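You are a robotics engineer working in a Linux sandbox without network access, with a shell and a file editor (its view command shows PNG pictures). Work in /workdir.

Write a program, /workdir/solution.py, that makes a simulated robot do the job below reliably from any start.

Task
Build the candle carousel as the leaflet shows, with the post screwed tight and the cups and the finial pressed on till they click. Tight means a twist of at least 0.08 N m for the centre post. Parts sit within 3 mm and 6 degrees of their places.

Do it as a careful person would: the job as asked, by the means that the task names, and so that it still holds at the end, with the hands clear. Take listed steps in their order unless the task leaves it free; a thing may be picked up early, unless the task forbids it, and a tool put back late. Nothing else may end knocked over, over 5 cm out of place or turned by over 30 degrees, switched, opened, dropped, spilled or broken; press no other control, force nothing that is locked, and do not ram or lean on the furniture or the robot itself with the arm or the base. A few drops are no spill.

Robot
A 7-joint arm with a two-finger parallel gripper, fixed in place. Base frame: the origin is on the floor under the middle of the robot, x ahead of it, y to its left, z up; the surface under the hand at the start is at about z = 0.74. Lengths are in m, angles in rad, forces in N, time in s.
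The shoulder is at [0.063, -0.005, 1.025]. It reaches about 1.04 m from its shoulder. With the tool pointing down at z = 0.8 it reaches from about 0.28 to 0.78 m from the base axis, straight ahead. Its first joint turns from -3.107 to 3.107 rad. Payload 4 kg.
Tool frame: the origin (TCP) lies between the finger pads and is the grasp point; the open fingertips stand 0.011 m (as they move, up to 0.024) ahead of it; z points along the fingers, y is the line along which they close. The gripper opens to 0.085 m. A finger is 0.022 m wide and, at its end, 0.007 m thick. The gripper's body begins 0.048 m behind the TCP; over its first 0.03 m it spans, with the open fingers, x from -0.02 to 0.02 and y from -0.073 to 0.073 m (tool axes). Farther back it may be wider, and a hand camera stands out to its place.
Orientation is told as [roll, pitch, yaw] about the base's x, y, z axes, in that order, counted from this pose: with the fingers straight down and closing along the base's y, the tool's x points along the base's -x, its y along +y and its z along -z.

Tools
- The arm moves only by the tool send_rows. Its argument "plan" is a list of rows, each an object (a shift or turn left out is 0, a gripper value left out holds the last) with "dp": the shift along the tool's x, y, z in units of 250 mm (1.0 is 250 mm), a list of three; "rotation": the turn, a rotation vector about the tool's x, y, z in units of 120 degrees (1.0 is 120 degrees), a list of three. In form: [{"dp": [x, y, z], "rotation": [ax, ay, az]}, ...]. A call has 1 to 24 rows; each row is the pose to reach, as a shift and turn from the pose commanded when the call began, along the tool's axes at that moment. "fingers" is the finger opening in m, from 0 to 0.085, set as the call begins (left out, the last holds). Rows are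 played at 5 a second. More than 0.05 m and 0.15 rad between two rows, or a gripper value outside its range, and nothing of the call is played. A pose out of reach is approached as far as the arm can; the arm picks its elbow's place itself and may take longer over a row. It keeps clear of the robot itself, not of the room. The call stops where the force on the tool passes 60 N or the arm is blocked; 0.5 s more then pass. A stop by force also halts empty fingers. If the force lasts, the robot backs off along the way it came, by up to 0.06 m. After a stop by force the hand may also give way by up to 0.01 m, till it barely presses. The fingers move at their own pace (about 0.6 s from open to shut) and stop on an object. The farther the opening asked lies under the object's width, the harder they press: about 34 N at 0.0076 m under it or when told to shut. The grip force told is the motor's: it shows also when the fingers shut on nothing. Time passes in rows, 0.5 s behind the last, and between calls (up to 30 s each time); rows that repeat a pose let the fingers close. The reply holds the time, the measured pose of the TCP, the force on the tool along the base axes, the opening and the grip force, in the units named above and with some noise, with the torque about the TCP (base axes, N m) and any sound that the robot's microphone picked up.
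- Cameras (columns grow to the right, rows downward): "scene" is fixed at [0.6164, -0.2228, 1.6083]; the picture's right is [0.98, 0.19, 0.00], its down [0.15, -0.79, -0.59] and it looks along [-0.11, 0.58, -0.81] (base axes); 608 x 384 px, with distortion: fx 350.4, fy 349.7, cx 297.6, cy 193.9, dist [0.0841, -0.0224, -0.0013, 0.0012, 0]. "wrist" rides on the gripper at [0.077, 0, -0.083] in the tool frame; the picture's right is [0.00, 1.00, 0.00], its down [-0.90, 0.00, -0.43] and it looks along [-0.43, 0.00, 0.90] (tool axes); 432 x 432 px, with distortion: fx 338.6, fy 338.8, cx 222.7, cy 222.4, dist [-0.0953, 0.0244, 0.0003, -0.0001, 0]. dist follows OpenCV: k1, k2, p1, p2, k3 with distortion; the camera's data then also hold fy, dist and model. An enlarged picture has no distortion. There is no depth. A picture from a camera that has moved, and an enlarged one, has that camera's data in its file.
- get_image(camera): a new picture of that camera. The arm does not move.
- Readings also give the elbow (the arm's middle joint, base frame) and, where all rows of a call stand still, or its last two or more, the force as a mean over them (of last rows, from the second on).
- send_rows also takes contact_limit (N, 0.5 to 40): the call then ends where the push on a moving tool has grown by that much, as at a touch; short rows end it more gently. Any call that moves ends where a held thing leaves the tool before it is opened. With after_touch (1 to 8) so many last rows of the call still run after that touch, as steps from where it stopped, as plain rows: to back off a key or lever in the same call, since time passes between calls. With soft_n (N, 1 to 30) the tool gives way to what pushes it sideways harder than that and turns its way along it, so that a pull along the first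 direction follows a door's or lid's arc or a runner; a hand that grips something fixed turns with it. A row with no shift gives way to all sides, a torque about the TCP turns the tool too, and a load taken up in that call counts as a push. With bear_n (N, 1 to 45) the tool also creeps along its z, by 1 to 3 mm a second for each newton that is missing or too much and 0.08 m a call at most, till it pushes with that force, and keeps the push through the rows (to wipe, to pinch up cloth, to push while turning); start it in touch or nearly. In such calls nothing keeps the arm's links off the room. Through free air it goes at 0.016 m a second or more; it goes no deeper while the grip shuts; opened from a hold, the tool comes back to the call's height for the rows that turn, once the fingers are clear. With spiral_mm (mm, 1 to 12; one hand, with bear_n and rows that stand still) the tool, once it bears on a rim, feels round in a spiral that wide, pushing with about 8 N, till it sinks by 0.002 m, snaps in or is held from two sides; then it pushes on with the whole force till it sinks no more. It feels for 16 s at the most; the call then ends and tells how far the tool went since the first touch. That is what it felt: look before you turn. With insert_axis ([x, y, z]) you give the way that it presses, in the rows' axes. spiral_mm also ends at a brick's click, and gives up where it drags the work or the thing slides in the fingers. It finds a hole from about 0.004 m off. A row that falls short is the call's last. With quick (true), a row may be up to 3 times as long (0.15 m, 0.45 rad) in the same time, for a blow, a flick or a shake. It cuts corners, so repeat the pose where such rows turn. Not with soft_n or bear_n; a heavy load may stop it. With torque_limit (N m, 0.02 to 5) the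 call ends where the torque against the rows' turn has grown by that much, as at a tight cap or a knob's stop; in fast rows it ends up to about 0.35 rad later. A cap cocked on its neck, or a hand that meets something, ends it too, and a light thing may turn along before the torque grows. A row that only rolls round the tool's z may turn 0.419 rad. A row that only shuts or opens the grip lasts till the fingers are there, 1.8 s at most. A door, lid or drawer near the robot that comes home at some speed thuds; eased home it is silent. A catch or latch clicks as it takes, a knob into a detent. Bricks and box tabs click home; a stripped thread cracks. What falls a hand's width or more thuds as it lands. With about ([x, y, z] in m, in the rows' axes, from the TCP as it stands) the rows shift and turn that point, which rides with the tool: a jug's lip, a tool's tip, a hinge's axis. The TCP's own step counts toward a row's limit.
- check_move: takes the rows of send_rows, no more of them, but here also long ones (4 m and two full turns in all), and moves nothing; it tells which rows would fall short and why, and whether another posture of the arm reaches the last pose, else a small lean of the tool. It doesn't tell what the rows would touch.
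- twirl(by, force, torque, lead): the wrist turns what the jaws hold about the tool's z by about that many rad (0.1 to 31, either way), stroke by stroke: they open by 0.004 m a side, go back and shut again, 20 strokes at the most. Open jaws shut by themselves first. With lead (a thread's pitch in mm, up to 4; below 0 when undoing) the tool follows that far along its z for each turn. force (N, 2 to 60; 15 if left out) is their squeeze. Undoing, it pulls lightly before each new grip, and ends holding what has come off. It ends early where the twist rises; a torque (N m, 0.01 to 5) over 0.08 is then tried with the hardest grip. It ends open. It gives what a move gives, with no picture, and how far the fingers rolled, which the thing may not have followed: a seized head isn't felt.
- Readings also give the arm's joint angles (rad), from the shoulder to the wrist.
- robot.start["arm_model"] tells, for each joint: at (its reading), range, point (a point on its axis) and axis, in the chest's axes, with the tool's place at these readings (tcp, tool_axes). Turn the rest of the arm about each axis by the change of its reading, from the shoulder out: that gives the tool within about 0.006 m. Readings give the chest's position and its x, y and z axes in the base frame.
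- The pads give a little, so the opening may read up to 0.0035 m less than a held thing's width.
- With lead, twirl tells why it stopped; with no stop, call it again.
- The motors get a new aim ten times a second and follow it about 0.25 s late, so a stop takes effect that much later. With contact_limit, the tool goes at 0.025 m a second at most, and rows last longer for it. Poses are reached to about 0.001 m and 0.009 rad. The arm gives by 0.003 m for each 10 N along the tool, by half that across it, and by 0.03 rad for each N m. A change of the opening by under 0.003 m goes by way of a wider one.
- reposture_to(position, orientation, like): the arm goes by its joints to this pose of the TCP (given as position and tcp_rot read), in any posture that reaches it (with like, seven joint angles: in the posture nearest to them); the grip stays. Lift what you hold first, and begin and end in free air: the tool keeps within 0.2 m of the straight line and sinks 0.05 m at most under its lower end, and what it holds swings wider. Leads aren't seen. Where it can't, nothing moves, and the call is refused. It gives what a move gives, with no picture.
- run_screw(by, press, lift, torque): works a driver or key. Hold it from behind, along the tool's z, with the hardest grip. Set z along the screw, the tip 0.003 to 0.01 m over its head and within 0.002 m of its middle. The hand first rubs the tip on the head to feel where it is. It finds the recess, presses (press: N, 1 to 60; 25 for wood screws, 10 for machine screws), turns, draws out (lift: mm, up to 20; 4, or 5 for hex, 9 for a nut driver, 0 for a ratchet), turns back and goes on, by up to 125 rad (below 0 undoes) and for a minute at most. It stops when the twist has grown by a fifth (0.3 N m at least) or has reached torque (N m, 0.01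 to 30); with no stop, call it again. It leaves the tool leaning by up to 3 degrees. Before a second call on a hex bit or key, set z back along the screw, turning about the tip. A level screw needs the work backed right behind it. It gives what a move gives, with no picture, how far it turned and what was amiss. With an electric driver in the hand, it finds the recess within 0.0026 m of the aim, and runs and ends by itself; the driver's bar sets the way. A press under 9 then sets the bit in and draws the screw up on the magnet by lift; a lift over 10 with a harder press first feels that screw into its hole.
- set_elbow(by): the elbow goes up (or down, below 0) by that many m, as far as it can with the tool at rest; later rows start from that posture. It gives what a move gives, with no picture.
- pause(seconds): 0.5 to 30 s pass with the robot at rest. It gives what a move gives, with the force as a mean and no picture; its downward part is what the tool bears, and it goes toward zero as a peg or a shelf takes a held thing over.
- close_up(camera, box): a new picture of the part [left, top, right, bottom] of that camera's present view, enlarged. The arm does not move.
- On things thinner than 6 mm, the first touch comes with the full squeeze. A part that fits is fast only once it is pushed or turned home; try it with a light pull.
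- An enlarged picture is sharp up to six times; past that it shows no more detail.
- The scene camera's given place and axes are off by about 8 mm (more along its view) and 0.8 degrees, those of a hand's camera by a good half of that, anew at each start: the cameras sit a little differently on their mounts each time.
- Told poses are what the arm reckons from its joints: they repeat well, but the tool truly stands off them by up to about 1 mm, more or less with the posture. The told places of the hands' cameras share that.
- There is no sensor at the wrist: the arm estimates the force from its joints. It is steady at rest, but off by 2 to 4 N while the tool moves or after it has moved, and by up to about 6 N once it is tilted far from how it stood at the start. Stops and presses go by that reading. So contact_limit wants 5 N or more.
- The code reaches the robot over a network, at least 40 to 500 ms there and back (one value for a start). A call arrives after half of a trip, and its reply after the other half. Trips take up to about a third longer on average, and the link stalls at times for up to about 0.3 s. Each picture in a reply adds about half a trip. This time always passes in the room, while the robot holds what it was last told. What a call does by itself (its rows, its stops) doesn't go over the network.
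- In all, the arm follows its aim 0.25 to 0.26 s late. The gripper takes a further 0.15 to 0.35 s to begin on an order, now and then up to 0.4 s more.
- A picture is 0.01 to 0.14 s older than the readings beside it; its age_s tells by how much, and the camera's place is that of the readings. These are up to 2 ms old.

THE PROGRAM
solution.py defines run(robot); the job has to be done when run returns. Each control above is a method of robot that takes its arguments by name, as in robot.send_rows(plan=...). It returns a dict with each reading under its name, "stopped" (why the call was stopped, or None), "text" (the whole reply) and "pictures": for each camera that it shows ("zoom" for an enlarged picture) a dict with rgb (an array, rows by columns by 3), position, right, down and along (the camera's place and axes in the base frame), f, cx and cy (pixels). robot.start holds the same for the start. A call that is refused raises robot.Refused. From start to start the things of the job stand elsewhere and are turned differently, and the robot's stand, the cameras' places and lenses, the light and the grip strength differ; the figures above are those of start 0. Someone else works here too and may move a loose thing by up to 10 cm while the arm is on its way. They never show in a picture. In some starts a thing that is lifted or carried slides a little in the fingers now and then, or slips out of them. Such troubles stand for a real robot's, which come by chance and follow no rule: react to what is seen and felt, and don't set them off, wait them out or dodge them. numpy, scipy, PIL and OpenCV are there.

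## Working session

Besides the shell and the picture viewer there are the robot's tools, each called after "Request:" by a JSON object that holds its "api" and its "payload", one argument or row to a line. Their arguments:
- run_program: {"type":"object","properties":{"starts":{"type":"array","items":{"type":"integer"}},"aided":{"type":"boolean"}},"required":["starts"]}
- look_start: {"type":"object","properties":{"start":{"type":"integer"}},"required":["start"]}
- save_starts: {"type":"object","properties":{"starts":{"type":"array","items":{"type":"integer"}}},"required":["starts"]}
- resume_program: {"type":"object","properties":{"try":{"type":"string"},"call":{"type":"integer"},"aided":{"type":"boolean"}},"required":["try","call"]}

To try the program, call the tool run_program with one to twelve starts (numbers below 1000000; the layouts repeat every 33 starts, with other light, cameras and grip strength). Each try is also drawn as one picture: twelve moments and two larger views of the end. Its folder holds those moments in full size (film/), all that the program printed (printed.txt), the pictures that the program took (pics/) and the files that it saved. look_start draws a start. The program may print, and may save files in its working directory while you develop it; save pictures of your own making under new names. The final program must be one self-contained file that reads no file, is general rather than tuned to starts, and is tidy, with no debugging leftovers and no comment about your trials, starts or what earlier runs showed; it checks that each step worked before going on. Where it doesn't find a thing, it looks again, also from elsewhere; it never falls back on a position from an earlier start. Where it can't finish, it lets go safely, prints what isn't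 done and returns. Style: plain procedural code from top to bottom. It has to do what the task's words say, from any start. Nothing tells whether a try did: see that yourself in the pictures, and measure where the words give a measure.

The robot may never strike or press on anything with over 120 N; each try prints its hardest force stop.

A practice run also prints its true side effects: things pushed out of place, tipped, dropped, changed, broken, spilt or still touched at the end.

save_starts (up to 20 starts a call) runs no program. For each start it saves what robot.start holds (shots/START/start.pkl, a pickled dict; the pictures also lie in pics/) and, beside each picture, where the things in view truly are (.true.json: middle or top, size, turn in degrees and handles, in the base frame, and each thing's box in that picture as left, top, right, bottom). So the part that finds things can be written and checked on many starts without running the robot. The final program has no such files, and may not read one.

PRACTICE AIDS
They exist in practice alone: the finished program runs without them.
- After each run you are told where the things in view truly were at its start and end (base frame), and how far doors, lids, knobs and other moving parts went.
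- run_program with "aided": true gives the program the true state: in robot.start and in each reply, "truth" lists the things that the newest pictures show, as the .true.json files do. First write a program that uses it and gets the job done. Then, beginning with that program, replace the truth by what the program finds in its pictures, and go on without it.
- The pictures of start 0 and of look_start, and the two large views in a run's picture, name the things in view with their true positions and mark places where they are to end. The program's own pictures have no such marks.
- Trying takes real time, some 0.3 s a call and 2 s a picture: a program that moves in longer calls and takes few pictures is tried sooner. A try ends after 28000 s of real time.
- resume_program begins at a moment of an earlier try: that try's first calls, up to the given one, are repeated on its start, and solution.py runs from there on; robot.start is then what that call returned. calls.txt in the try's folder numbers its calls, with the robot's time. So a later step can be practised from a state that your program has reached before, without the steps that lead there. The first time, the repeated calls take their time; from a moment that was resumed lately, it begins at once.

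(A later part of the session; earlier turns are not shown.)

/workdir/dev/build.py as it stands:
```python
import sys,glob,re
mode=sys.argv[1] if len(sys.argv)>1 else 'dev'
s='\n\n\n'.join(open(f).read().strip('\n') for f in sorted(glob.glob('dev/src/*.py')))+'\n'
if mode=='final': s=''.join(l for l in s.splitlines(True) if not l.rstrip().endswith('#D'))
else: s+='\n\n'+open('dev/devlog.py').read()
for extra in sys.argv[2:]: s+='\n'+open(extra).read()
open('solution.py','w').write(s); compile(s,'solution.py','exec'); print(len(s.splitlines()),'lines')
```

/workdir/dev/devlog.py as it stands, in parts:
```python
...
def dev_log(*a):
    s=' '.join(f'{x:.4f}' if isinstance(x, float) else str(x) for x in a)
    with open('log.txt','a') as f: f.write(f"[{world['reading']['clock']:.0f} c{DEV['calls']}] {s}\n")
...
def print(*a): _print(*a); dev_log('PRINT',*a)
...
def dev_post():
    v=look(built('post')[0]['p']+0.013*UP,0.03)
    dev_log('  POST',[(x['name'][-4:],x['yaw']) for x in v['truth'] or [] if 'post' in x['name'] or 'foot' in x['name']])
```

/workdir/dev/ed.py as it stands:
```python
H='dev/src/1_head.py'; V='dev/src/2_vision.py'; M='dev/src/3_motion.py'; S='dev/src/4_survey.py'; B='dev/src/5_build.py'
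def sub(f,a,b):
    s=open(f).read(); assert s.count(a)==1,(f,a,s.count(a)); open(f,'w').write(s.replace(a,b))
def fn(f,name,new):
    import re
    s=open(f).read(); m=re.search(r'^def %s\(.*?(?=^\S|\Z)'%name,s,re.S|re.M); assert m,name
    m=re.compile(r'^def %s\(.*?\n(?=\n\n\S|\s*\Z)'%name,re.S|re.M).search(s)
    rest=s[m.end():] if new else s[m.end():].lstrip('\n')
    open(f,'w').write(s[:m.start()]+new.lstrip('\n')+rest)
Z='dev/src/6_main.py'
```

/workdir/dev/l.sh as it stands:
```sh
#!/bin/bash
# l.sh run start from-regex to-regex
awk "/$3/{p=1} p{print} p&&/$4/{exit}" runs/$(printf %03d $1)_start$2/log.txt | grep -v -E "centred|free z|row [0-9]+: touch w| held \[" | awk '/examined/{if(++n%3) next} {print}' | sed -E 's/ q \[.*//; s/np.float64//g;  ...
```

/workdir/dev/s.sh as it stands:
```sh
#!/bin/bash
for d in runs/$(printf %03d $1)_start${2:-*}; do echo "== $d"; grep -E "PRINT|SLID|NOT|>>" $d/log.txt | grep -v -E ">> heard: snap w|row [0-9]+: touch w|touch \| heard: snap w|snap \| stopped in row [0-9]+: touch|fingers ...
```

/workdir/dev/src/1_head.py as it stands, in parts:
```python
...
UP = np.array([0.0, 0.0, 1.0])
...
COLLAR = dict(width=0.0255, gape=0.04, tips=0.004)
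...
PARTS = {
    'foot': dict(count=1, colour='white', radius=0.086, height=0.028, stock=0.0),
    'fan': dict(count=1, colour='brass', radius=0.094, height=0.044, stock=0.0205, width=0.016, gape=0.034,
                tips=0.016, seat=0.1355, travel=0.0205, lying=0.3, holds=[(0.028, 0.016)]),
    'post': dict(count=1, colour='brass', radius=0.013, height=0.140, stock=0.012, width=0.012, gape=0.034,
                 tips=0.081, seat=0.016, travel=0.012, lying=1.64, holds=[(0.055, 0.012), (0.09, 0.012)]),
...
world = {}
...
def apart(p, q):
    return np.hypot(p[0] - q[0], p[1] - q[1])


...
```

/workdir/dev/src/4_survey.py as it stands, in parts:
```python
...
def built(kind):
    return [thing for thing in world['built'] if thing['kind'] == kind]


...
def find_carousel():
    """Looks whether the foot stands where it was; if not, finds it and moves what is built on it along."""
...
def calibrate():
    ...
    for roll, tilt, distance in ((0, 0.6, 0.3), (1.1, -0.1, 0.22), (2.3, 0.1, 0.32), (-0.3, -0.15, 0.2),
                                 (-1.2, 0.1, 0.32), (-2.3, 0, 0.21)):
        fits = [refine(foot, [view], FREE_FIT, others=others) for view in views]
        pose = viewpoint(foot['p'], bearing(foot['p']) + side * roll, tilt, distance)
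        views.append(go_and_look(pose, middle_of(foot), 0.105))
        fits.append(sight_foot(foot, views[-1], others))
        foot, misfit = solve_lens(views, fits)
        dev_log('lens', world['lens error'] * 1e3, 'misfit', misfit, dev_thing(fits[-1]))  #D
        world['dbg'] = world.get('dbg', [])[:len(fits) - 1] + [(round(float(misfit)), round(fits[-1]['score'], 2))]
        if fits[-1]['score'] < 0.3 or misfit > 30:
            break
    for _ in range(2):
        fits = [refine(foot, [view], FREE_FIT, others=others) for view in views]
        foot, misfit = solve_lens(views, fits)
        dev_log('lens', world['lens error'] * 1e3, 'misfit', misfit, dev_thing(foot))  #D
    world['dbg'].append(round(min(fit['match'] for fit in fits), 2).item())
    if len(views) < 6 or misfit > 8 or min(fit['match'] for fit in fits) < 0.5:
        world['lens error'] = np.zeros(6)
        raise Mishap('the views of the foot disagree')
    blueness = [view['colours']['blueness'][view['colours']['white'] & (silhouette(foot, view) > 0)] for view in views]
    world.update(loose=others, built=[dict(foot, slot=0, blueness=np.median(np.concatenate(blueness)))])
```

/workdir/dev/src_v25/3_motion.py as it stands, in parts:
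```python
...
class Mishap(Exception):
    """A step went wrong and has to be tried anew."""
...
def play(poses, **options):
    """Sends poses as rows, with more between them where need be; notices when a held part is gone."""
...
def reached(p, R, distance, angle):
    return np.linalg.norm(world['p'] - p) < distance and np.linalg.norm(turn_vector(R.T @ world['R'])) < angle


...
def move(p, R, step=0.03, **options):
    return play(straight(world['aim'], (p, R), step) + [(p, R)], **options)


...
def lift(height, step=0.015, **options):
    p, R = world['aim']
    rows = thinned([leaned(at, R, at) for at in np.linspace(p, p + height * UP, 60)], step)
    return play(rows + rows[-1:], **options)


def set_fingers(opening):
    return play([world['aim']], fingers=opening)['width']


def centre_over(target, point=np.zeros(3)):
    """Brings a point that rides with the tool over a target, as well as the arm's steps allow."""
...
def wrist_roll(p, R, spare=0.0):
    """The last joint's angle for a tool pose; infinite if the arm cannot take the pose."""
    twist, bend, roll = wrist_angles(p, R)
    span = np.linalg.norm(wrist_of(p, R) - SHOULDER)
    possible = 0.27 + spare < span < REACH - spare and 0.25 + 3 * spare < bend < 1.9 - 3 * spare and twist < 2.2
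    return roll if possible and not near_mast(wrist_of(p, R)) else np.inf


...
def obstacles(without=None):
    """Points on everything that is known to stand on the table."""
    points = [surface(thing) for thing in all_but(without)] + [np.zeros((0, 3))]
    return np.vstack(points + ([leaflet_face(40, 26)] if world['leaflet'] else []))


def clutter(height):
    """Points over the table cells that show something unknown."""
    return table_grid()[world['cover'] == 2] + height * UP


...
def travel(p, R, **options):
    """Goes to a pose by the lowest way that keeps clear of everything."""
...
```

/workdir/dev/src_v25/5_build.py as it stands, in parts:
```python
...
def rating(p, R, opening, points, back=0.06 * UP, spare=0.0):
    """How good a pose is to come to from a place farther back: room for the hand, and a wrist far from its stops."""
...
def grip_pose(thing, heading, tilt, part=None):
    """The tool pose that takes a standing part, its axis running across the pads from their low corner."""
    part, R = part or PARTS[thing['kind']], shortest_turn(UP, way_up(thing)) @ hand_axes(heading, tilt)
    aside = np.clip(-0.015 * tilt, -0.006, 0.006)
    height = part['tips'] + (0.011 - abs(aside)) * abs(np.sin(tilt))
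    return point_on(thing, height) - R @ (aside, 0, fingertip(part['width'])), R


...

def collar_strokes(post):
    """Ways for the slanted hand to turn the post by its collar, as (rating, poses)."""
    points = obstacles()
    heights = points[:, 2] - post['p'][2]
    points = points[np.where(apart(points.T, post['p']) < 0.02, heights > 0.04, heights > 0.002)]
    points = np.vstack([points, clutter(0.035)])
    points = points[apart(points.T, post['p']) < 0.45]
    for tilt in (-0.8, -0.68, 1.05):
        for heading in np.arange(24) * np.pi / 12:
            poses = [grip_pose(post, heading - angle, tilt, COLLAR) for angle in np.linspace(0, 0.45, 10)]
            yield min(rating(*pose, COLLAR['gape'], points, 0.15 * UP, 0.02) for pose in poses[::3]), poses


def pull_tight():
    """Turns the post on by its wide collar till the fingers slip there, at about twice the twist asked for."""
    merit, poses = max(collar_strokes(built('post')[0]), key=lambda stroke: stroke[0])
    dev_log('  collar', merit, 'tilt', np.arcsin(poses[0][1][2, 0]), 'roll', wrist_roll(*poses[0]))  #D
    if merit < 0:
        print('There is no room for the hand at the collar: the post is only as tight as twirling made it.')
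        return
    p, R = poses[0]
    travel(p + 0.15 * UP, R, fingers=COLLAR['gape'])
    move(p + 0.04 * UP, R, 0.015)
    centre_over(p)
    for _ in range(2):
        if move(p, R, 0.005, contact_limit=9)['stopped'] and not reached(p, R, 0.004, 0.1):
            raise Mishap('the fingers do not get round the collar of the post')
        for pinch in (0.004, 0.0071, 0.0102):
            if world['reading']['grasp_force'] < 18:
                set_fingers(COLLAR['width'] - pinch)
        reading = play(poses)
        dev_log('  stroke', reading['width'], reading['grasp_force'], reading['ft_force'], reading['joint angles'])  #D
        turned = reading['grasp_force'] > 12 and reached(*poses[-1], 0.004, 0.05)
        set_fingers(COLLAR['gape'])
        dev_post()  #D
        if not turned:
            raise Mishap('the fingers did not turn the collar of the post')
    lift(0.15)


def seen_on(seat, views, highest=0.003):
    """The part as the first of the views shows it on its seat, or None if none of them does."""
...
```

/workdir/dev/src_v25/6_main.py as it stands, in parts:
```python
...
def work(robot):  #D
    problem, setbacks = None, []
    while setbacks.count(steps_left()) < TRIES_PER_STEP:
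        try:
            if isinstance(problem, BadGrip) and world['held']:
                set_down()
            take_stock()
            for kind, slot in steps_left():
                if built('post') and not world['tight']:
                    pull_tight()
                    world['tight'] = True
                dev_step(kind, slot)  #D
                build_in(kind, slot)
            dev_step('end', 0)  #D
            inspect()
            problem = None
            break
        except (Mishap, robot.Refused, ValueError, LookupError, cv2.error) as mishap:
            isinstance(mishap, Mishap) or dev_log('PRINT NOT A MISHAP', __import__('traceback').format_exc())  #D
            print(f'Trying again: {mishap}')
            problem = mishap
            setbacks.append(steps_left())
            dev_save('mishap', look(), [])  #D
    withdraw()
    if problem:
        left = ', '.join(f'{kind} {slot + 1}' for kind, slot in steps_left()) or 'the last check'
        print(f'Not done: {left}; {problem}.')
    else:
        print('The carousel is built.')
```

```bash
cd /workdir; ls -lt dev/*.py | head -40; grep -l -E "twirl|COLLAR|collar" dev/*.py; cat dev/e7.py dev/e6.py | head -90; cat dev/resume2.py; grep -h "fingers rolled" runs/040_start107/log.txt | cut -c1-300
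```

```text
-rw-r--r-- 1 agent agent 1694 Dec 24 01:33 dev/t6.py
-rw-r--r-- 1 agent agent 1009 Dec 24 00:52 dev/t5.py
-rw-r--r-- 1 agent agent 1169 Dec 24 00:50 dev/t4.py
-rw-r--r-- 1 agent agent 4434 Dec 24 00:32 dev/devlog.py
-rw-r--r-- 1 agent agent  639 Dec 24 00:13 dev/tw.py
-rw-r--r-- 1 agent agent  781 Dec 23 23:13 dev/slip2.py
-rw-r--r-- 1 agent agent 1386 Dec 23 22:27 dev/lint.py
-rw-r--r-- 1 agent agent  927 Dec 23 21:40 dev/resume2.py
-rw-r--r-- 1 agent agent  964 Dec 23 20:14 dev/slip.py
-rw-r--r-- 1 agent agent 1603 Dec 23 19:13 dev/off.py
-rw-r--r-- 1 agent agent  998 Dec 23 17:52 dev/resume.py
-rw-r--r-- 1 agent agent  575 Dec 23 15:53 dev/ed.py
-rw-r--r-- 1 agent agent  347 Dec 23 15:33 dev/t3.py
-rw-r--r-- 1 agent agent  891 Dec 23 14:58 dev/t2.py
-rw-r--r-- 1 agent agent  451 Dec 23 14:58 dev/build.py
-rw-r--r-- 1 agent agent  769 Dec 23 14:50 dev/e7.py
-rw-r--r-- 1 agent agent  378 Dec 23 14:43 dev/t1.py
-rw-r--r-- 1 agent agent 1082 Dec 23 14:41 dev/cal6.py
-rw-r--r-- 1 agent agent  664 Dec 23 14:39 dev/handpic.py
-rw-r--r-- 1 agent agent 1939 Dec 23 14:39 dev/col.py
-rw-r--r-- 1 agent agent  740 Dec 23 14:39 dev/e6.py
-rw-r--r-- 1 agent agent 1193 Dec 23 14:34 dev/e5.py
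-rw-r--r-- 1 agent agent  352 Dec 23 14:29 dev/pk.py
-rw-r--r-- 1 agent agent 4578 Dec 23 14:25 dev/e4.py
-rw-r--r-- 1 agent agent 1083 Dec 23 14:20 dev/e3.py
-rw-r--r-- 1 agent agent  542 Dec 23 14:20 dev/cal5.py
-rw-r--r-- 1 agent agent 2040 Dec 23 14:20 dev/cal4.py
-rw-r--r-- 1 agent agent 1479 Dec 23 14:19 dev/cal3.py
-rw-r--r-- 1 agent agent 1193 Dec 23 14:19 dev/cal2.py
-rw-r--r-- 1 agent agent 2402 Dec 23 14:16 dev/cal.py
-rw-r--r-- 1 agent agent 3396 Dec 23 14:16 dev/vis0.py
-rw-r--r-- 1 agent agent 1399 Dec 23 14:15 dev/e2.py
-rw-r--r-- 1 agent agent 1107 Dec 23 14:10 dev/e1.py
-rw-r--r-- 1 agent agent 4662 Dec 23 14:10 dev/lib0.py
-rw-r--r-- 1 agent agent 1322 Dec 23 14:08 dev/tab.py
-rw-r--r-- 1 agent agent  820 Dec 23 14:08 dev/show.py
-rw-r--r-- 1 agent agent  810 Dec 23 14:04 dev/mont.py
dev/e3.py
dev/e5.py
def rep(tag,p0,R,B):
    print(tag,'cmd',((S['cp']-p0)@B*1e3).round(1),'err',((S['p']-S['cp'])@B*1e3).round(1),(Rot.from_matrix(S['R']@R.T).as_rotvec()@B*1e3).round(0),S['r']['joint angles'],np.round(np.array(S['r']['ft_force'])@B,1))
def run(robot):
    init(robot)
    p0=np.array([0.52,0.28,1.0]); h=azim(p0); B=Rz(h); R=hand(h+0.8)
    swing(p0+[0,0,0.03],h+0.8); go(p0); rep('start',p0,R,B)
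    for ax in (1,0):
        for s in [1]*6+[-1]*10+[1]*4:
            go(S['cp']+B[:,ax]*s*0.0003); rep('ax%d'%ax,p0,R,B)
    for s in [-1]*8+[1]*4+[-1]*4:
        go(S['cp']+B[:,2]*s*0.003); rep('z',p0,R,B)
    for k in range(3):
        go(S['cp']); rep('still',p0,R,B)
    for k in range(4):
        go(S['cp']-[0,0,0.006],step=0.002,contact_limit=8); rep('cl',p0,R,B)
def run(robot):
    init(robot)
    c=robot.start['pictures']['scene']['position']; P=np.array([0.6,0.1,1.05])
    swing(P,azim(P)+2.6,-0.3,fingers=0.045)
    d=c-P; d/=np.linalg.norm(d); z=np.array([1,-0.3,0.]); z-=d*(z@d); z/=np.linalg.norm(z); x=-d
    R=np.c_[x,np.cross(z,x),z]; P=P+z*0.1
    go(P,R,tag='a'); szoom(S['p']-S['R'][:,2]*0.08,0.14)
    go(S['cp'],S['cR']@Rz(1.571),tag='b'); szoom(S['p']-S['R'][:,2]*0.08,0.14)
    go(S['cp'],S['cR']@Rz(1.571),fingers=0.014); szoom(S['p']-S['R'][:,2]*0.08,0.14)
    go([0.55,0.0,1.13],hand(0,0.45),fingers=0.085)
    for a in (0,0.6,1.2):
        p=[0.06+0.42*np.cos(a),0.42*np.sin(a),1.15]; swing(p,a,0.5,tag='s'); keep(robot.close_up(camera='wrist',box=[0,0,432,432]),'zoom','survey')
# usage: resume2.py state files...  -> solution.py that loads the state nearest to the start pose and works on
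import sys,pickle,base64,zlib,subprocess,os
sts=[]
for f in sys.argv[1:]:
    d=pickle.load(open(f,'rb')); st=d.get('state',d)
    st['first pictures']=pickle.load(open(os.path.dirname(f)+'/first.pkl','rb')); sts.append(st)
blob=base64.b64encode(zlib.compress(pickle.dumps(sts))).decode()
open('tmp/res.py','w').write(f'''
def run(robot):
    import base64,zlib
    robot=DevRobot(robot)
    st=min(pickle.loads(zlib.decompress(base64.b64decode("{blob}"))),key=lambda s:np.linalg.norm(s['p']-robot.start['position']))
    pickle.dump(st['first pictures'],open('first.pkl','wb'))
    world.update({{'robot':robot,'skins':{{}},'cover':np.zeros(table_grid().shape[:2],int)}}); world.update(st)
    world.pop('aim',None); note(robot.start); work(robot)
''')
subprocess.run(['python3','dev/build.py','dev','tmp/res.py'])
[143 c48]   >> fingers rolled: 14.137 | strokes: 6 w 0.0191 g 0.1000 q [ 0.56  0.76  0.98  1.71 -0.7   1.06 -3.06]
[208 c49]   >> fingers rolled: 10.559 | strokes: 6 | stopped: the twist at the wrist rose to the torque asked for w 0.0191 g 0.0000 q [ 0.13  0.59  0.25  1.69 -0.17  0.87 -0.71]
[219 c50]   >> fingers rolled: 0.0 | strokes: 2 | stopped: the twist at the wrist rose to the torque asked for w 0.0191 g 0.1000 q [ 0.13  0.59  0.25  1.69 -0.17  0.87 -0.71]
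```

```bash
cd /workdir; ls runs | tr '\n' ' ' | fold -w 200 | tail -12; grep -l "POST" runs/0[0-3]*/log.txt | head -40 | tr '\n' ' '
```

```text
001_start0 003_start3 004_start3 005_start3 006_start3 007_start3 008_start3 009_start3 010_start3 011_start3 012_start3 013_start3 014_start0 014_start15 014_start6 015_start1 015_start10 015_start13
 015_start15 015_start18 015_start6 016_start11 016_start12 016_start14 016_start16 016_start17 016_start19 016_start2 016_start4 016_start5 016_start7 016_start8 016_start9 017_start19 018_start35 01
8_start37 018_start38 018_start41 018_start45 018_start47 019_start37 020_start37 021_start37 022_start37 023_start37 024_start33 024_start34 024_start35 024_start36 024_start38 024_start39 024_start4
0 024_start41 024_start45 024_start47 025_start42 025_start43 025_start44 025_start46 025_start48 025_start49 025_start50 025_start51 025_start52 025_start68 025_start70 025_start71 027_start48 027_st
art66 027_start67 027_start69 027_start72 027_start73 027_start74 027_start75 027_start76 027_start77 027_start78 027_start80 028_start66 029_start78 030_start76 031_start100 031_start101 031_start102
 031_start103 031_start104 031_start105 031_start106 031_start107 031_start111 031_start113 031_start79 031_start99 032_start107 033_start108 033_start109 033_start110 033_start112 033_start134 033_st
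art137 033_start140 033_start81 033_start82 033_start83 033_start84 033_start85 035_start107 035_start114 035_start115 035_start116 035_start117 035_start118 035_start132 035_start133 035_start135 035
_start82 035_start83 035_start84 036_start84 037_start84 038_start114 039_start135 040_start107 040_start116 040_start132 040_start136 040_start138 040_start139 040_start141 040_start142 040_start143 
040_start144 040_start145 040_start84 041_start146 041_start147 041_start148 041_start149 041_start150 041_start151 041_start165 041_start166 041_start167 041_start168 041_start169 041_start170 
```

```bash
cd /workdir; for r in 036_start84 037_start84 038_start114 039_start135; do echo "== $r"; cut -c1-210 runs/$r/log.txt | grep -v centred | sed -E 's/ q \[.*//' | head -40; done; tail -45 runs/038_start114/solution.py | cut -c1-200
```

```text
== 036_start84
== 037_start84
[188 c0]   >> fingers rolled: 12.566 | strokes: 5 w 0.0192 g 0.0000
[209 c2]   >> fingers rolled: 0.035 | strokes: 2 | stopped: the twist at the wrist rose to the torque asked for w 0.0192 g 0.1000
[222 c3]   >> fingers rolled: 0.297 | strokes: 2 | stopped: the twist at the wrist rose to the torque asked for w 0.0192 g 0.0000
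[252 c4]   >> fingers rolled: 0.995 | strokes: 3 w 0.0192 g 0.0000
[275 c5]   >> fingers rolled: 0.698 | strokes: 2 | stopped: the twist at the wrist rose to the torque asked for w 0.0192 g 0.1000
[291 c6]   >> fingers rolled: 0.995 | strokes: 2 w 0.0192 g 0.1000
[315 c7]   >> fingers rolled: 0.995 | strokes: 3 w 0.0192 g 0.1000
[338 c8]   >> fingers rolled: 0.995 | strokes: 3 w 0.0192 g 0.1000
[352 c9]   >> fingers rolled: 0.384 | strokes: 2 | stopped: the twist at the wrist rose to the torque asked for w 0.0192 g 0.1000
== 038_start114
[197 c0]   >> fingers rolled: 10.559 | strokes: 6 | stopped: the twist at the wrist rose to the torque asked for w 0.0187 g 0.2000
[210 c2]   >> fingers rolled: 0.017 | strokes: 2 | stopped: the twist at the wrist rose to the torque asked for w 0.0187 g 0.1000
[223 c4]   >> fingers rolled: 0.017 | strokes: 2 | stopped: the twist at the wrist rose to the torque asked for w 0.0187 g 0.1000
[236 c6]   >> fingers rolled: 0.0 | strokes: 2 | stopped: the twist at the wrist rose to the torque asked for w 0.0187 g 0.1000
[250 c8]   >> fingers rolled: 0.262 | strokes: 2 | stopped: the twist at the wrist rose to the torque asked for w 0.0187 g 0.1000
[263 c10]   >> fingers rolled: 0.035 | strokes: 2 | stopped: the twist at the wrist rose to the torque asked for w 0.0187 g 0.1000
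[271 c12]   >> fingers rolled: 0.995 | strokes: 1 w 0.0187 g 0.1000
[280 c14]   >> fingers rolled: 0.995 | strokes: 1 w 0.0187 g 0.0000
[284 c18] [(np.float64(0.0131), np.float64(-0.8), np.float64(-1.31)), (np.float64(0.013), np.float64(-0.8), np.float64(-1.05)), (np.float64(0.013), np.float64(-0.7), np.float64(-1.31)), (np.float64(0.0129), np.
== 039_start135
[204 c0]   >> fingers rolled: 11.345 | strokes: 6 | stopped: the twist at the wrist rose to the torque asked for w 0.0192 g 0.1000
[218 c2]   >> fingers rolled: 0.035 | strokes: 2 | stopped: the twist at the wrist rose to the torque asked for w 0.0192 g 0.1000
[234 c4]   >> fingers rolled: 0.995 | strokes: 2 w 0.0192 g 0.0000
[249 c6]   >> fingers rolled: 0.995 | strokes: 2 w 0.0192 g 0.1000
[264 c8]   >> fingers rolled: 0.995 | strokes: 2 w 0.0192 g 0.1000
[279 c10]   >> fingers rolled: 0.995 | strokes: 2 w 0.0192 g 0.0000
[294 c12]   >> fingers rolled: 0.995 | strokes: 2 w 0.0192 g 0.2000
[301 c14]   >> fingers rolled: 0.995 | strokes: 1 w 0.0192 g 0.1000
[305 c18] [(np.float64(0.0136), np.float64(-0.8), np.float64(3.14)), (np.float64(0.0134), np.float64(-0.7), np.float64(3.14)), (np.float64(0.0132), np.float64(-0.8), np.float64(2.88)), (np.float64(0.0131), np.f
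    pickle.dump(robot.start['pictures'],open('first.pkl','wb')); _run(DevRobot(robot))
def dev_truth(tag,kind,p):
    v=look(p,0.035); T=[x for x in v['truth'] or [] if x['name']==NAMES[kind]]; r=world['reading']
    x=min(T,key=lambda x:np.linalg.norm(x['centre']-p)) if T else None
    dev_save(tag,v,[]); dev_log(tag,'z',world['p'][2],'F',r['ft_force'],'rot',r['tcp_rot'],x and (x['centre'],x['tilt'],x['foot_top_z']))
def dev_slid(fit,part,pivot):
    d=(point_on(fit,pivot)-point_on(part,pivot)); A=hand_axes(heading_of(world['R']),0); r=np.degrees(turn_vector(fit['R']@part['R'].T))
    dev_log('  SLID' if np.linalg.norm(d)>0.002 or np.linalg.norm(r)>3 else '  adj',fit['kind'],d@A*1e3,r@A)


def run(robot):
    import base64,zlib
    robot=DevRobot(robot)
    st=min(pickle.loads(zlib.decompress(base64.b64decode("eJycfQe4JFW1NTCBrGRBRKLkLJJk+jKiBElKUjKT7525OefOubq6qrs63jDMEHwoIIgEhemrBIHn8wkSBCSLRAliggHk32vtUxflf4+f3/nq66lbferUqVPVZ52199r7hOaWDt1tA/672N
    pickle.dump(st['first pictures'],open('first.pkl','wb'))
    world.update({'robot':robot,'skins':{},'cover':np.zeros(table_grid().shape[:2],int)}); world.update(st)
    world.pop('aim',None); note(robot.start); work(robot)


def work(robot):
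    world['held']=None
    seat=seat_of('post',0)
    def truth(tag):
        v=look(seat['p']+0.013*UP,0.03); dev_save(tag,v,[])
        _print(tag,[(x['name'][-4:],x['yaw'],x['centre'][2]) for x in v['truth'] if 'post' in x['name'] or 'foot' in x['name']],'w',world['reading']['width'],'g',world['reading']['grasp_force'],world[
    truth('start')
    for t in (0.1,0.12,0.14,0.16,0.18,0.21,0.25):
        r=note(robot.twirl(by=1.0,force=60,torque=t,lead=0.01)); _print(t,r['stopped'],r.get('fingers rolled'),r.get('strokes')); truth('tw')
    truth('twirled')
    set_fingers(0.034); lift(0.1)
    points=np.vstack([obstacles(),surface(seat)]); points=points[(points[:,2]>seat['p'][2]+0.04)|(apart(points.T,seat['p'])>0.02)&(points[:,2]>seat['p'][2]+0.002)]
    PARTS['collar']=dict(PARTS['post'],count=0,tips=0.004,width=0.025)
    poses=[grip_pose(dict(seat,kind='collar'),k*np.pi/12,tilt) for k in range(24) for tilt in (-0.7,-0.8,1.0,1.1)]
    rated=sorted(((rating(p,R,0.04,points,0.13*UP,0.02),p,R) for p,R in poses),key=lambda c:-c[0])
    dev_log([(round(m,4),round(np.arcsin(R[2,0]),2),round(heading_of(R),2)) for m,p,R in rated[:12]])
    m,p,R=rated[0]
    world['built'].append(seat)
    travel(p+0.13*UP,R,fingers=0.04)
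    move(p+0.03*UP,R); centre_over(p); move(p,R,0.005,contact_limit=9)
    truth('round')
    for under in (0.001,0.0042,0.025):
        set_fingers(0.025-under); truth(f'shut {under}')
        for a in (0.15,0.3,0.45):
            T=turn(-a*UP); move(seat['p']+T@(p-seat['p']),T@R); truth(f'turned {a}')
        set_fingers(0.04); move(p,R)cut: runs/036_start84/log.txt: No such file or directory
```

```bash
cd /workdir; for r in 038_start114 039_start135; do echo "== $r"; sed 's/np.float64//g' runs/$r/printed.txt | cut -c1-190; done
```

```text
== 038_start114
start [('foot', -101.0, 0.754), ('post', -46.0, 0.826)] w 0.0187 g 0.2 None
0.1 the twist at the wrist rose to the torque asked for 0.017 2
tw [('foot', -101.0, 0.754), ('post', -48.0, 0.826)] w 0.0187 g 0.1 None
0.12 the twist at the wrist rose to the torque asked for 0.017 2
tw [('foot', -101.0, 0.754), ('post', -48.0, 0.826)] w 0.0187 g 0.1 None
0.14 the twist at the wrist rose to the torque asked for 0.0 2
tw [('foot', -101.0, 0.754), ('post', -48.0, 0.826)] w 0.0187 g 0.1 None
0.16 the twist at the wrist rose to the torque asked for 0.262 2
tw [('foot', -101.0, 0.754), ('post', -48.0, 0.826)] w 0.0187 g 0.1 None
0.18 the twist at the wrist rose to the torque asked for 0.035 2
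tw [('foot', -101.0, 0.754), ('post', -48.0, 0.826)] w 0.0187 g 0.1 None
0.21 None 0.995 1
tw [('foot', -101.0, 0.754), ('post', -48.0, 0.826)] w 0.0187 g 0.1 None
0.25 None 0.995 1
tw [('foot', -102.0, 0.754), ('post', -48.0, 0.826)] w 0.0187 g 0.0 None
twirled [('foot', -102.0, 0.754), ('post', -48.0, 0.826)] w 0.0187 g 0.0 None
round [('foot', -102.0, 0.754), ('post', -48.0, 0.826)] w 0.0401 g 0.0 None
shut 0.001 [('foot', -102.0, 0.754), ('post', -48.0, 0.826)] w 0.0255 g 6.3 None
turned 0.15 [('foot', -102.0, 0.754), ('post', -48.0, 0.826)] w 0.0255 g 6.1 None
turned 0.3 [('foot', -102.0, 0.754), ('post', -48.0, 0.826)] w 0.0258 g 7.9 None
turned 0.45 [('foot', -102.0, 0.754), ('post', -48.0, 0.826)] w 0.0255 g 6.8 None
shut 0.0042 [('foot', -102.0, 0.754), ('post', -48.0, 0.826)] w 0.0255 g 20.9 None
turned 0.15 [('foot', -102.0, 0.754), ('post', -48.0, 0.826)] w 0.0255 g 22.1 None
turned 0.3 [('foot', -102.0, 0.754), ('post', -49.0, 0.826)] w 0.0258 g 23.4 None
turned 0.45 [('foot', -102.0, 0.754), ('post', -49.0, 0.826)] w 0.0255 g 23.2 None
shut 0.025 [('foot', -102.0, 0.754), ('post', -49.0, 0.826)] w 0.0255 g 42.8 None
turned 0.15 [('foot', -103.0, 0.754), ('post', -50.0, 0.826)] w 0.0252 g 43.1 None
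turned 0.3 [('foot', -107.0, 0.754), ('post', -54.0, 0.826)] w 0.0255 g 42.8 None
turned 0.45 [('foot', -108.0, 0.754), ('post', -55.0, 0.826)] w 0.0258 g 42.3 None
== 039_start135
start [('foot', -47.0, 0.754), ('post', -22.0, 0.826)] w 0.0192 g 0.1 None
0.1 the twist at the wrist rose to the torque asked for 0.035 2
tw [('foot', -47.0, 0.754), ('post', -22.0, 0.826)] w 0.0192 g 0.1 None
0.12 None 0.995 2
tw [('foot', -47.0, 0.754), ('post', -22.0, 0.826)] w 0.0192 g 0.0 None
0.14 None 0.995 2
tw [('foot', -47.0, 0.754), ('post', -24.0, 0.826)] w 0.0192 g 0.1 None
0.16 None 0.995 2
tw [('foot', -47.0, 0.754), ('post', -27.0, 0.826)] w 0.0192 g 0.1 None
0.18 None 0.995 2
tw [('foot', -47.0, 0.754), ('post', -27.0, 0.826)] w 0.0192 g 0.0 None
0.21 None 0.995 2
tw [('foot', -47.0, 0.754), ('post', -27.0, 0.826)] w 0.0192 g 0.2 None
0.25 None 0.995 1
tw [('foot', -47.0, 0.754), ('post', -27.0, 0.826)] w 0.0192 g 0.1 None
twirled [('foot', -47.0, 0.754), ('post', -27.0, 0.826)] w 0.0192 g 0.1 None
round [('foot', -47.0, 0.754), ('post', -27.0, 0.826)] w 0.04 g 0.0 None
shut 0.001 [('foot', -47.0, 0.754), ('post', -27.0, 0.826)] w 0.0256 g 7.0 None
turned 0.15 [('foot', -47.0, 0.754), ('post', -27.0, 0.826)] w 0.0256 g 6.2 None
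turned 0.3 [('foot', -47.0, 0.754), ('post', -27.0, 0.826)] w 0.0256 g 7.2 None
turned 0.45 [('foot', -47.0, 0.754), ('post', -27.0, 0.826)] w 0.026 g 8.3 None
shut 0.0042 [('foot', -47.0, 0.754), ('post', -27.0, 0.826)] w 0.0256 g 17.1 None
turned 0.15 [('foot', -47.0, 0.754), ('post', -34.0, 0.826)] w 0.026 g 15.4 None
turned 0.3 [('foot', -47.0, 0.754), ('post', -34.0, 0.826)] w 0.0256 g 15.3 None
turned 0.45 [('foot', -47.0, 0.754), ('post', -34.0, 0.826)] w 0.0256 g 16.3 None
shut 0.025 [('foot', -47.0, 0.754), ('post', -34.0, 0.826)] w 0.0252 g 26.2 None
turned 0.15 [('foot', -47.0, 0.754), ('post', -34.0, 0.826)] w 0.0256 g 25.9 None
turned 0.3 [('foot', -47.0, 0.754), ('post', -34.0, 0.826)] w 0.0256 g 25.9 None
turned 0.45 [('foot', -47.0, 0.754), ('post', -34.0, 0.826)] w 0.0256 g 25.7 None
```

```bash
cd /workdir && cat > /tmp/e.py <<'EOF'
exec(open('dev/ed.py').read())
sub(S,"""        world['dbg'] = world.get('dbg', [])[:len(fits) - 1] + [(round(float(misfit)), round(fits[-1]['score'], 2))]
""","")
sub(S,"""    world['dbg'].append(round(min(fit['match'] for fit in fits), 2).item())
""","")
fn(B,'collar_strokes','''
def collar_strokes(post):
    """Ways for the slanted hand to turn the post by its collar, as (rating, poses)."""
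    points, unknown = obstacles(), clutter(0.035)
    heights = points[:, 2] - post['p'][2]
    points = points[np.where(apart(points.T, post['p']) < 0.02, heights > 0.04, heights > 0.002)]
    points = np.vstack([points, unknown[apart(unknown.T, post['p']) > PARTS['foot']['radius'] + 0.015]])
    points = points[apart(points.T, post['p']) < 0.45]
    for tilt in (-0.8, -0.68, 1.05):
        for heading in np.arange(24) * np.pi / 12:
            poses = [grip_pose(post, heading - angle, tilt, COLLAR) for angle in np.linspace(0, 0.4, 10)]
            yield min(rating(*pose, COLLAR['gape'], points, 0.15 * UP, 0.02) for pose in poses[::3]), poses
''')
fn(B,'pull_tight','''
def pull_tight():
    """Turns the post on by its wide collar, well past the twist asked for, till the fingers slip or the foot turns."""
    merit, poses = max(collar_strokes(built('post')[0]), key=lambda stroke: stroke[0])
    dev_log('  collar', merit, 'tilt', np.arcsin(poses[0][1][2, 0]), 'roll', wrist_roll(*poses[0]))  #D
    if merit < 0:
        print('There is no room for the hand at the collar: the post is only as tight as twirling made it.')
        return
    p, R = poses[0]
    travel(p + 0.15 * UP, R, fingers=COLLAR['gape'])
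    move(p + 0.04 * UP, R, 0.015)
    centre_over(p)
    for pinch in (0.005, 0.012):
        if move(p, R, 0.005, contact_limit=9)['stopped'] and not reached(p, R, 0.004, 0.1):
            raise Mishap('the fingers do not get round the collar of the post')
        dev_post()  #D
        set_fingers(COLLAR['width'] - pinch)
        reading = play(poses)
        dev_log('  stroke', reading['width'], reading['grasp_force'], reading['ft_force'], reading['joint angles'])  #D
        turned = abs(reading['width'] - COLLAR['width']) < 0.003 and reached(*poses[-1], 0.004, 0.05)
        set_fingers(COLLAR['gape'])
        dev_post()  #D
        if not turned:
            raise Mishap('the fingers did not turn the collar of the post')
        if reading['grasp_force'] > 17:
            break
    lift(0.15)
''')
sub(Z,"""                    world['tight'] = True
""","""                    world['tight'] = True
                    find_carousel()
""")
EOF
python3 /tmp/e.py; python3 dev/build.py dev; bash dev/s.sh 41 149; bash dev/l.sh 41 149 "slipped" "STEP cup" | head -150 | grep -v "seated cup" | cut -c1-160
```

```text
2119 lines
== runs/041_start149
[304 c103]   >> stopped in row 12: the held thing left the tool; the commanded pose is now the measured one w 0.0000 g 21.5000
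[770 c244] PRINT the cup cannot be taken
[1201 c353] PRINT the cup cannot be taken
[1468 c472]   SLID tealight [ 0.   -0.03  4.22] [ 0.16 -0.04  0.04]
[1682 c608] PRINT The carousel is built.
c103 PRINT Trying again: the cup slipped out of the fingers
c108 v33 carousel foot [478.9 187.5 740.2] slant 0.0 m 0.83 |T d [-0.1 -0.5 0.2] tilt 0 moved [ 0.22 -0.11 -0.01] 0.0deg
c128 survey 0.1122 1.2611 leaflet (array([0.74, 0.42, 0.74]), (0.767944870877505)) missing []
c128 fan [934.3 91.5 760.5] slant 0.0 sc 0.59 m 0.95 |T d [10.3 9.5 -0.5] tilt 0
c128 cup [436.3 284.4 740. ] slant 0.0 sc 0.92 m 0.98 |T d [-0.7 1.4 -1. ] tilt 6
c128 cup [635. 447.6 740. ] slant 0.0 sc 0.86 m 0.93 |T d [-0. 0.6 0. ] tilt 0
c128 tealight [590.6 340.7 740. ] slant 0.0 sc 0.89 m 1.00 |T d [ 0.6 -0.3 -0. ] tilt 0
c128 tealight [363.9 353.7 740. ] slant 0.0 sc 0.86 m 1.00 |T d [-0.1 0.7 -0. ] tilt 0
c128 tealight [387.6 440.5 740. ] slant 0.0 sc 0.85 m 1.00 |T d [-0.4 0.5 -0. ] tilt 0
c128 drop [730.9 51.4 746. ] slant 0.0 sc 0.67 m 0.90 |T d [-1.1 0.4 0.5] tilt 0
c128 drop [715.1 93.6 746. ] slant 0.0 sc 0.66 m 0.85 |T d [-0.9 -0.4 0.5] tilt 0
c128 drop [746.5 8. 746. ] slant 0.0 sc 0.65 m 0.80 |T d [-0.5 -1. -0.5] tilt 2
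c128 finial [711.7 286.2 740. ] slant 0.0 sc 0.69 m 1.00 |T d [-0.3 0.2 -0. ] tilt 0
c128 STEP cup 1 cpu 24.4650
```

View /workdir/runs/041_start147/film.png

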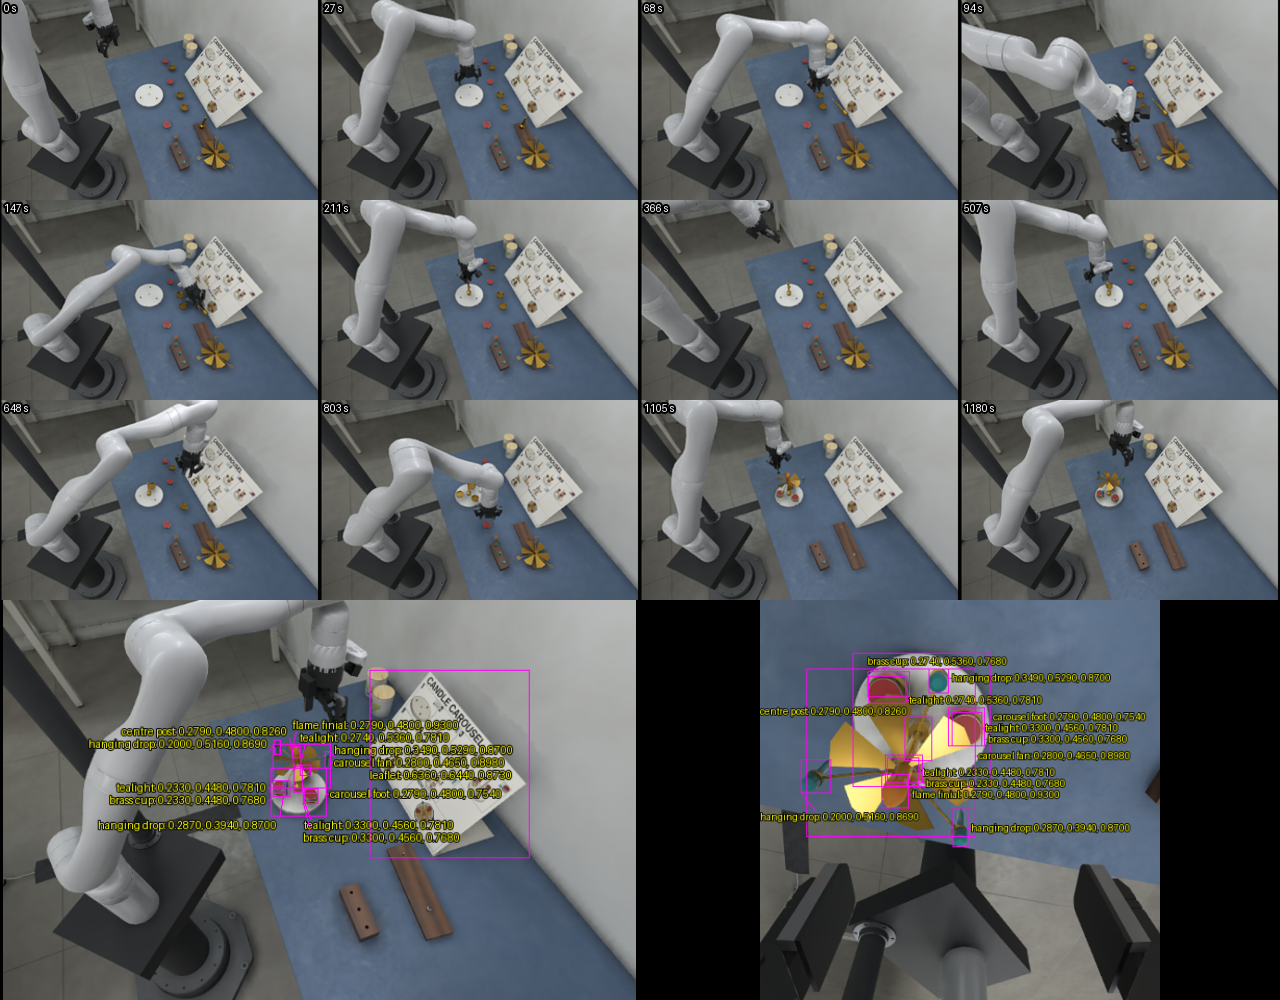

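```bash
cd /workdir; bash dev/l.sh 41 149 "c128. STEP" "STEP tealight" | grep -v -E "seated cup|^c[0-9]+ (fan|drop|tealight|finial) " | cut -c1-150 > /tmp/o; wc -l /tmp/o; sed -n 18,62p /tmp/o; echo ...; tail -40 /tmp/o
```

```text
139 /tmp/o
c152 thumb [-0.37 -0.37 -0.04] [0.4, -2.2, 0.6] True
c155 STEP cup 2 cpu 29.5530
c155 grip 0.0100 roll 1.4183 tilt 0.0000 0.0450 True [0. 0. 0.04]
c157 v53 wide cup [437.4 283. 740.2] slant 0.1 sc 0.95 m 0.79 |T d [ 0.4 0. -0.8] tilt 6 moved [-1.75 0.28 -0.16] 0.1deg
c157 grip 0.0086 roll 1.4219 tilt 0.0000 0.0450 True [0. 0. 0.04]
c159 v54 near cup [437.6 282.8 740.3] slant 0.2 sc 0.95 m 0.37 |T d [ 0.6 -0.2 -0.7] tilt 6 moved [-0.31 0.11 -0.09] 0.1deg
c166 v57 examined cup [437.6 281.6 740.5] slant 5.0 sc 0.94 m 0.94 |T d [ 0.4 -0.4 -0.6] tilt 6 moved [ 1.43 0.23 -0.29] 5.0deg
c166 grip 0.0065 roll 1.2424 tilt 0.0000 0.0450 True [0. 0. 0.04]
c169 v58 wide cup [437.1 283.2 740.7] slant 0.1 sc 0.96 m 0.77 |T d [ 0.1 0.2 -0.3] tilt 6 moved [ 1.71 0.01 -0.23] 4.9deg
c169 grip 0.0095 roll 1.2358 tilt 0.0000 0.0450 True [0. 0. 0.04]
c171 v59 near cup [437.5 283. 740.8] slant 0.3 sc 0.96 m 0.43 |T d [ 0.5 0.1 -0.2] tilt 6 moved [-0.28 0.35 -0.06] 0.1deg
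c178 v62 examined cup [437.8 281.4 741.1] slant 5.6 sc 0.94 m 0.95 |T d [ 0.6 -0.4 0.1] tilt 6 moved [ 1.93 -0.15 -0.42] 5.5deg
c178 grip 0.0064 roll 1.2423 tilt 0.0000 0.0450 True [0. 0. 0.04]
c181 v63 wide cup [437.1 283.7 741.3] slant 0.1 sc 0.96 m 0.79 |T d [0.1 0.7 0.3] tilt 6 moved [ 2.38 -0.02 -0.14] 5.5deg
c181 grip 0.0101 roll 1.2391 tilt 0.0000 0.0450 True [0. 0. 0.04]
c183 v64 near cup [437.6 283.6 741.3] slant 0.3 sc 0.96 m 0.44 |T d [0.6 0.7 0.3] tilt 6 moved [-0.21 0.46 0. ] 0.2deg
c190 v67 examined cup [437.7 281.5 740.6] slant 5.4 sc 0.95 m 0.94 |T d [ 0.4 -0.4 -0.4] tilt 6 moved [2.23 0.11 0.66] 5.3deg
c190 grip 0.0066 roll 1.2446 tilt 0.0000 0.0450 True [0. 0. 0.04]
c193 v68 wide cup [437.3 283.2 740.7] slant 0.1 sc 0.96 m 0.76 |T d [ 0.3 0.2 -0.3] tilt 6 moved [ 1.67 0.21 -0.13] 5.3deg
c193 grip 0.0095 roll 1.2402 tilt 0.0000 0.0450 True [0. 0. 0.04]
c195 v69 near cup [437.6 282.9 740.8] slant 0.2 sc 0.96 m 0.42 |T d [ 0.6 -0.1 -0.2] tilt 6 moved [-0.34 0.13 -0.05] 0.1deg
c202 v72 examined cup [437.6 281.6 740.9] slant 5.4 sc 0.94 m 0.96 |T d [ 0.3 -0.3 -0.2] tilt 6 moved [ 1.53 0.27 -0.12] 5.3deg
c202 grip 0.0066 roll 1.2416 tilt 0.0000 0.0450 True [0. 0. 0.04]
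c205 v73 wide cup [437.1 283.4 741. ] slant 0.1 sc 0.96 m 0.76 |T d [ 0.1 0.4 -0. ] tilt 6 moved [ 1.83 0.17 -0.09] 5.3deg
c205 grip 0.0099 roll 1.2407 tilt 0.0000 0.0450 True [0. 0. 0.04]
c207 v74 near cup [437.4 283.3 741. ] slant 0.2 sc 0.96 m 0.43 |T d [ 0.4 0.3 -0. ] tilt 6 moved [-0.21 0.22 -0.02] 0.1deg
c214 v77 examined cup [437.6 281.6 740.4] slant 5.2 sc 0.92 m 0.95 |T d [ 0.4 -0.3 -0.6] tilt 6 moved [1.89 0.11 0.55] 5.1deg
c214 grip 0.0065 roll 1.2412 tilt 0.0000 0.0450 True [0. 0. 0.04]
c217 v78 wide cup [437.5 282.8 740.5] slant 0.1 sc 0.96 m 0.77 |T d [ 0.5 -0.1 -0.5] tilt 6 moved [ 1.23 0.25 -0.09] 5.1deg
c217 grip 0.0090 roll 1.2349 tilt 0.0000 0.0450 True [0. 0. 0.04]
c219 v79 near cup [437.7 282.3 740.5] slant 0.2 sc 0.96 m 0.39 |T d [ 0.7 -0.6 -0.5] tilt 6 moved [-0.54 0.06 -0.03] 0.1deg
c226 v82 examined cup [437.5 281.5 740.4] slant 5.4 sc 0.94 m 0.94 |T d [ 0.2 -0.4 -0.6] tilt 6 moved [1.23 0.43 0.08] 5.3deg
c226 grip 0.0066 roll 1.2416 tilt 0.0000 0.0450 True [0. 0. 0.04]
c229 v83 wide cup [437.3 283. 740.5] slant 0.1 sc 0.96 m 0.74 |T d [ 0.3 0. -0.5] tilt 6 moved [ 1.43 0.33 -0.08] 5.3deg
c229 grip 0.0093 roll 1.2393 tilt 0.0000 0.0450 True [0. 0. 0.04]
c231 v84 near cup [437.6 282.5 740.5] slant 0.2 sc 0.96 m 0.38 |T d [ 0.6 -0.4 -0.5] tilt 6 moved [-0.54 0.14 -0.03] 0.1deg
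c238 v87 examined cup [437.7 281.5 740.7] slant 5.4 sc 0.94 m 0.94 |T d [ 0.4 -0.4 -0.4] tilt 6 moved [ 1.56 0.16 -0.18] 5.3deg
c238 grip 0.0065 roll 1.2452 tilt 0.0000 0.0450 True [0. 0. 0.04]
c241 v88 wide cup [437.3 283.4 740.8] slant 0.1 sc 0.96 m 0.77 |T d [ 0.3 0.4 -0.2] tilt 6 moved [ 1.91 0.22 -0.1 ] 5.3deg
c241 grip 0.0098 roll 1.2421 tilt 0.0000 0.0450 True [0. 0. 0.04]
c243 v89 near cup [437.6 283.1 740.8] slant 0.3 sc 0.96 m 0.42 |T d [ 0.6 0.1 -0.2] tilt 6 moved [-0.37 0.22 -0.03] 0.1deg
c244 PRINT Trying again: the cup cannot be taken
c249 v91 carousel foot [478.6 187.5 740.2] slant 0.0 m 0.83 |T d [-0.4 -0.5 0.2] tilt 0 moved [ 0.35 -0.08 0. ] 0.0deg
c262 survey 0.1122 1.2611 leaflet (array([0.73, 0.43, 0.74]), (0.767944870877505)) missing []
c262 cup [436.5 284. 740. ] slant 0.0 sc 0.93 m 0.83 |T d [-0.5 1. -1. ] tilt 6
...
c341 ELBOW now -0.0345 [ 0.57 0.58 -0.19 1.71 0.27 0.86 1.64] [441.95 281.06 867.84]
c345 ELBOW 0.1051 [ 1.04 0.64 0.7 1.73 -0.61 0.97 -1.33] [435.29 288.68 867.83]
c346 >> out of reach, approached as far as the arm can: row 1 w 0.0848 g 0.0000
c346 ELBOW now 0.0491 [ 0.83 0.58 0.36 1.72 -0.38 0.89 -1.53] [435.49 288.68 867.93]
c347 v133 examined cup [437.6 281.6 740.6] slant 5.1 sc 0.94 m 0.93 |T d [ 0.4 -0.4 -0.4] tilt 6 moved [1.98 0.35 0.48] 5.0deg
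c347 grip 0.0066 roll 1.2450 tilt 0.0000 0.0450 True [0. 0. 0.04]
c350 v134 wide cup [437.3 283.6 740.8] slant 0.1 sc 0.96 m 0.81 |T d [ 0.3 0.6 -0.2] tilt 6 moved [ 2. 0.36 -0.17] 5.0deg
c350 grip 0.0101 roll 1.2434 tilt 0.0000 0.0450 True [0. 0. 0.04]
c352 v135 near cup [437.4 283.4 740.8] slant 0.3 sc 0.96 m 0.43 |T d [ 0.4 0.4 -0.2] tilt 6 moved [-0.25 0.1 -0.02] 0.2deg
c353 PRINT Trying again: the cup cannot be taken
c358 v137 carousel foot [478.6 187.6 740.1] slant 0.0 m 0.86 |T d [-0.4 -0.4 0.1] tilt 0 moved [ 0.43 -0.04 0.03] 0.0deg
c371 survey 0.1122 1.2611 leaflet (array([0.73, 0.43, 0.74]), (0.767944870877505)) missing []
c371 cup [436.4 284. 740. ] slant 0.0 sc 0.93 m 0.93 |T d [-0.6 1. -1. ] tilt 6
c371 STEP cup 2 cpu 490.5720
c371 grip 0.0100 roll 1.4010 tilt 0.0000 0.0450 True [0. 0. 0.04]
c373 v145 wide cup [437.5 282.6 740.1] slant 0.1 sc 0.96 m 0.73 |T d [ 0.5 -0.4 -0.9] tilt 6 moved [-1.72 0.33 -0.09] 0.1deg
c373 grip 0.0088 roll 1.4068 tilt 0.0000 0.0450 True [0. 0. 0.04]
c375 v146 near cup [437.7 282.6 740.2] slant 0.2 sc 0.96 m 0.40 |T d [ 0.6 -0.4 -0.8] tilt 6 moved [-0.15 0.14 -0.04] 0.1deg
c382 v149 examined cup [437.8 281.5 740.9] slant 5.6 sc 0.93 m 0.94 |T d [ 0.5 -0.3 -0.1] tilt 6 moved [ 1.14 0.07 -0.77] 5.5deg
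c382 grip 0.0066 roll 1.2438 tilt 0.0000 0.0450 True [0. 0. 0.04]
c385 v150 wide cup [437.2 283.2 741.1] slant 0.1 sc 0.96 m 0.75 |T d [0.2 0.2 0.1] tilt 6 moved [ 1.73 -0.03 -0.15] 5.5deg
c385 grip 0.0096 roll 1.2419 tilt 0.0000 0.0450 True [0. 0. 0.04]
c387 v151 near cup [437.6 283.2 741.1] slant 0.3 sc 0.96 m 0.44 |T d [0.5 0.2 0.1] tilt 6 moved [-0.12 0.34 -0. ] 0.2deg
c394 v154 examined cup [437.6 281.4 740.7] slant 5.7 sc 0.94 m 0.94 |T d [ 0.3 -0.4 -0.3] tilt 6 moved [1.8 0.2 0.34] 5.6deg
c394 grip 0.0078 roll -2.0587 tilt 0.0992 0.0450 True [-0. 0. 0.04]
c397 v155 near cup [437.6 281.5 740.7] slant 5.7 sc 0.94 m 0.94 |T d [ 0.4 -0.4 -0.3] tilt 6 moved [-0.05 -0.07 -0.01] 0.1deg
c401 v156 gripped cup [437.2 281.1 740.8] slant 5.6 sc 0.94 m 0.92 |T d [ 0.1 -0.7 -0.3] tilt 6 moved [ 0.19 0.54 -0.05] 0.7deg
c402 placing 0.0116 roll -1.2957 tilt 0.0036
c404 v157 in hand cup [465. 132.7 803.8] slant 0.3 m 0.94 |T d [ 0.1 -0.3 -0.2] tilt 0 moved [ 0.1 -0. -0.1] 0.1deg
c404 v157 locked cup [465. 132.8 803.7] slant 0.3 m 0.94 |T d [ 0. -0.2 -0.3] tilt 0 moved [ 0.01 -0. -0.03] 0.1deg
c405 v158 seat foot [478.8 187.5 740.2] slant 0.0 m 0.92 |T d [-0.2 -0.5 0.2] tilt 0 moved [-0.18 -0.05 -0.05] 0.0deg
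c405 placing 0.0117 roll 0.2999 tilt 0.0036
c408 v159 in hand cup [465.1 133.2 774.3] slant 0.1 m 0.95 |T d [ 0.1 -0.8 -0.7] tilt 0 moved [ 0.1 0.04 -0.1 ] 0.2deg
c408 v159 locked cup [465.1 133.2 774.2] slant 0.1 m 0.94 |T d [ 0.1 -0.8 -0.8] tilt 0 moved [ 0.02 0.04 -0.03] 0.1deg
c409 v160 seat foot [478.9 187.4 740.2] slant 0.0 m 0.94 |T d [-0.1 -0.6 0.2] tilt 0 moved [ 0.04 0.12 -0.02] 0.0deg
c409 placing 0.0128 roll 0.3001 tilt 0.0036
c411 >> heard: snap w 0.0448 g 26.7000
c411 lowered: gap -0.5757 off [0.69 0.22] F [-4.1, -4.1, 9.2]
c416 thumb [-0.12 -0.46 -0.73] [0.9, -0.8, -1.9] True
c419 STEP tealight 0 cpu 562.2333
```

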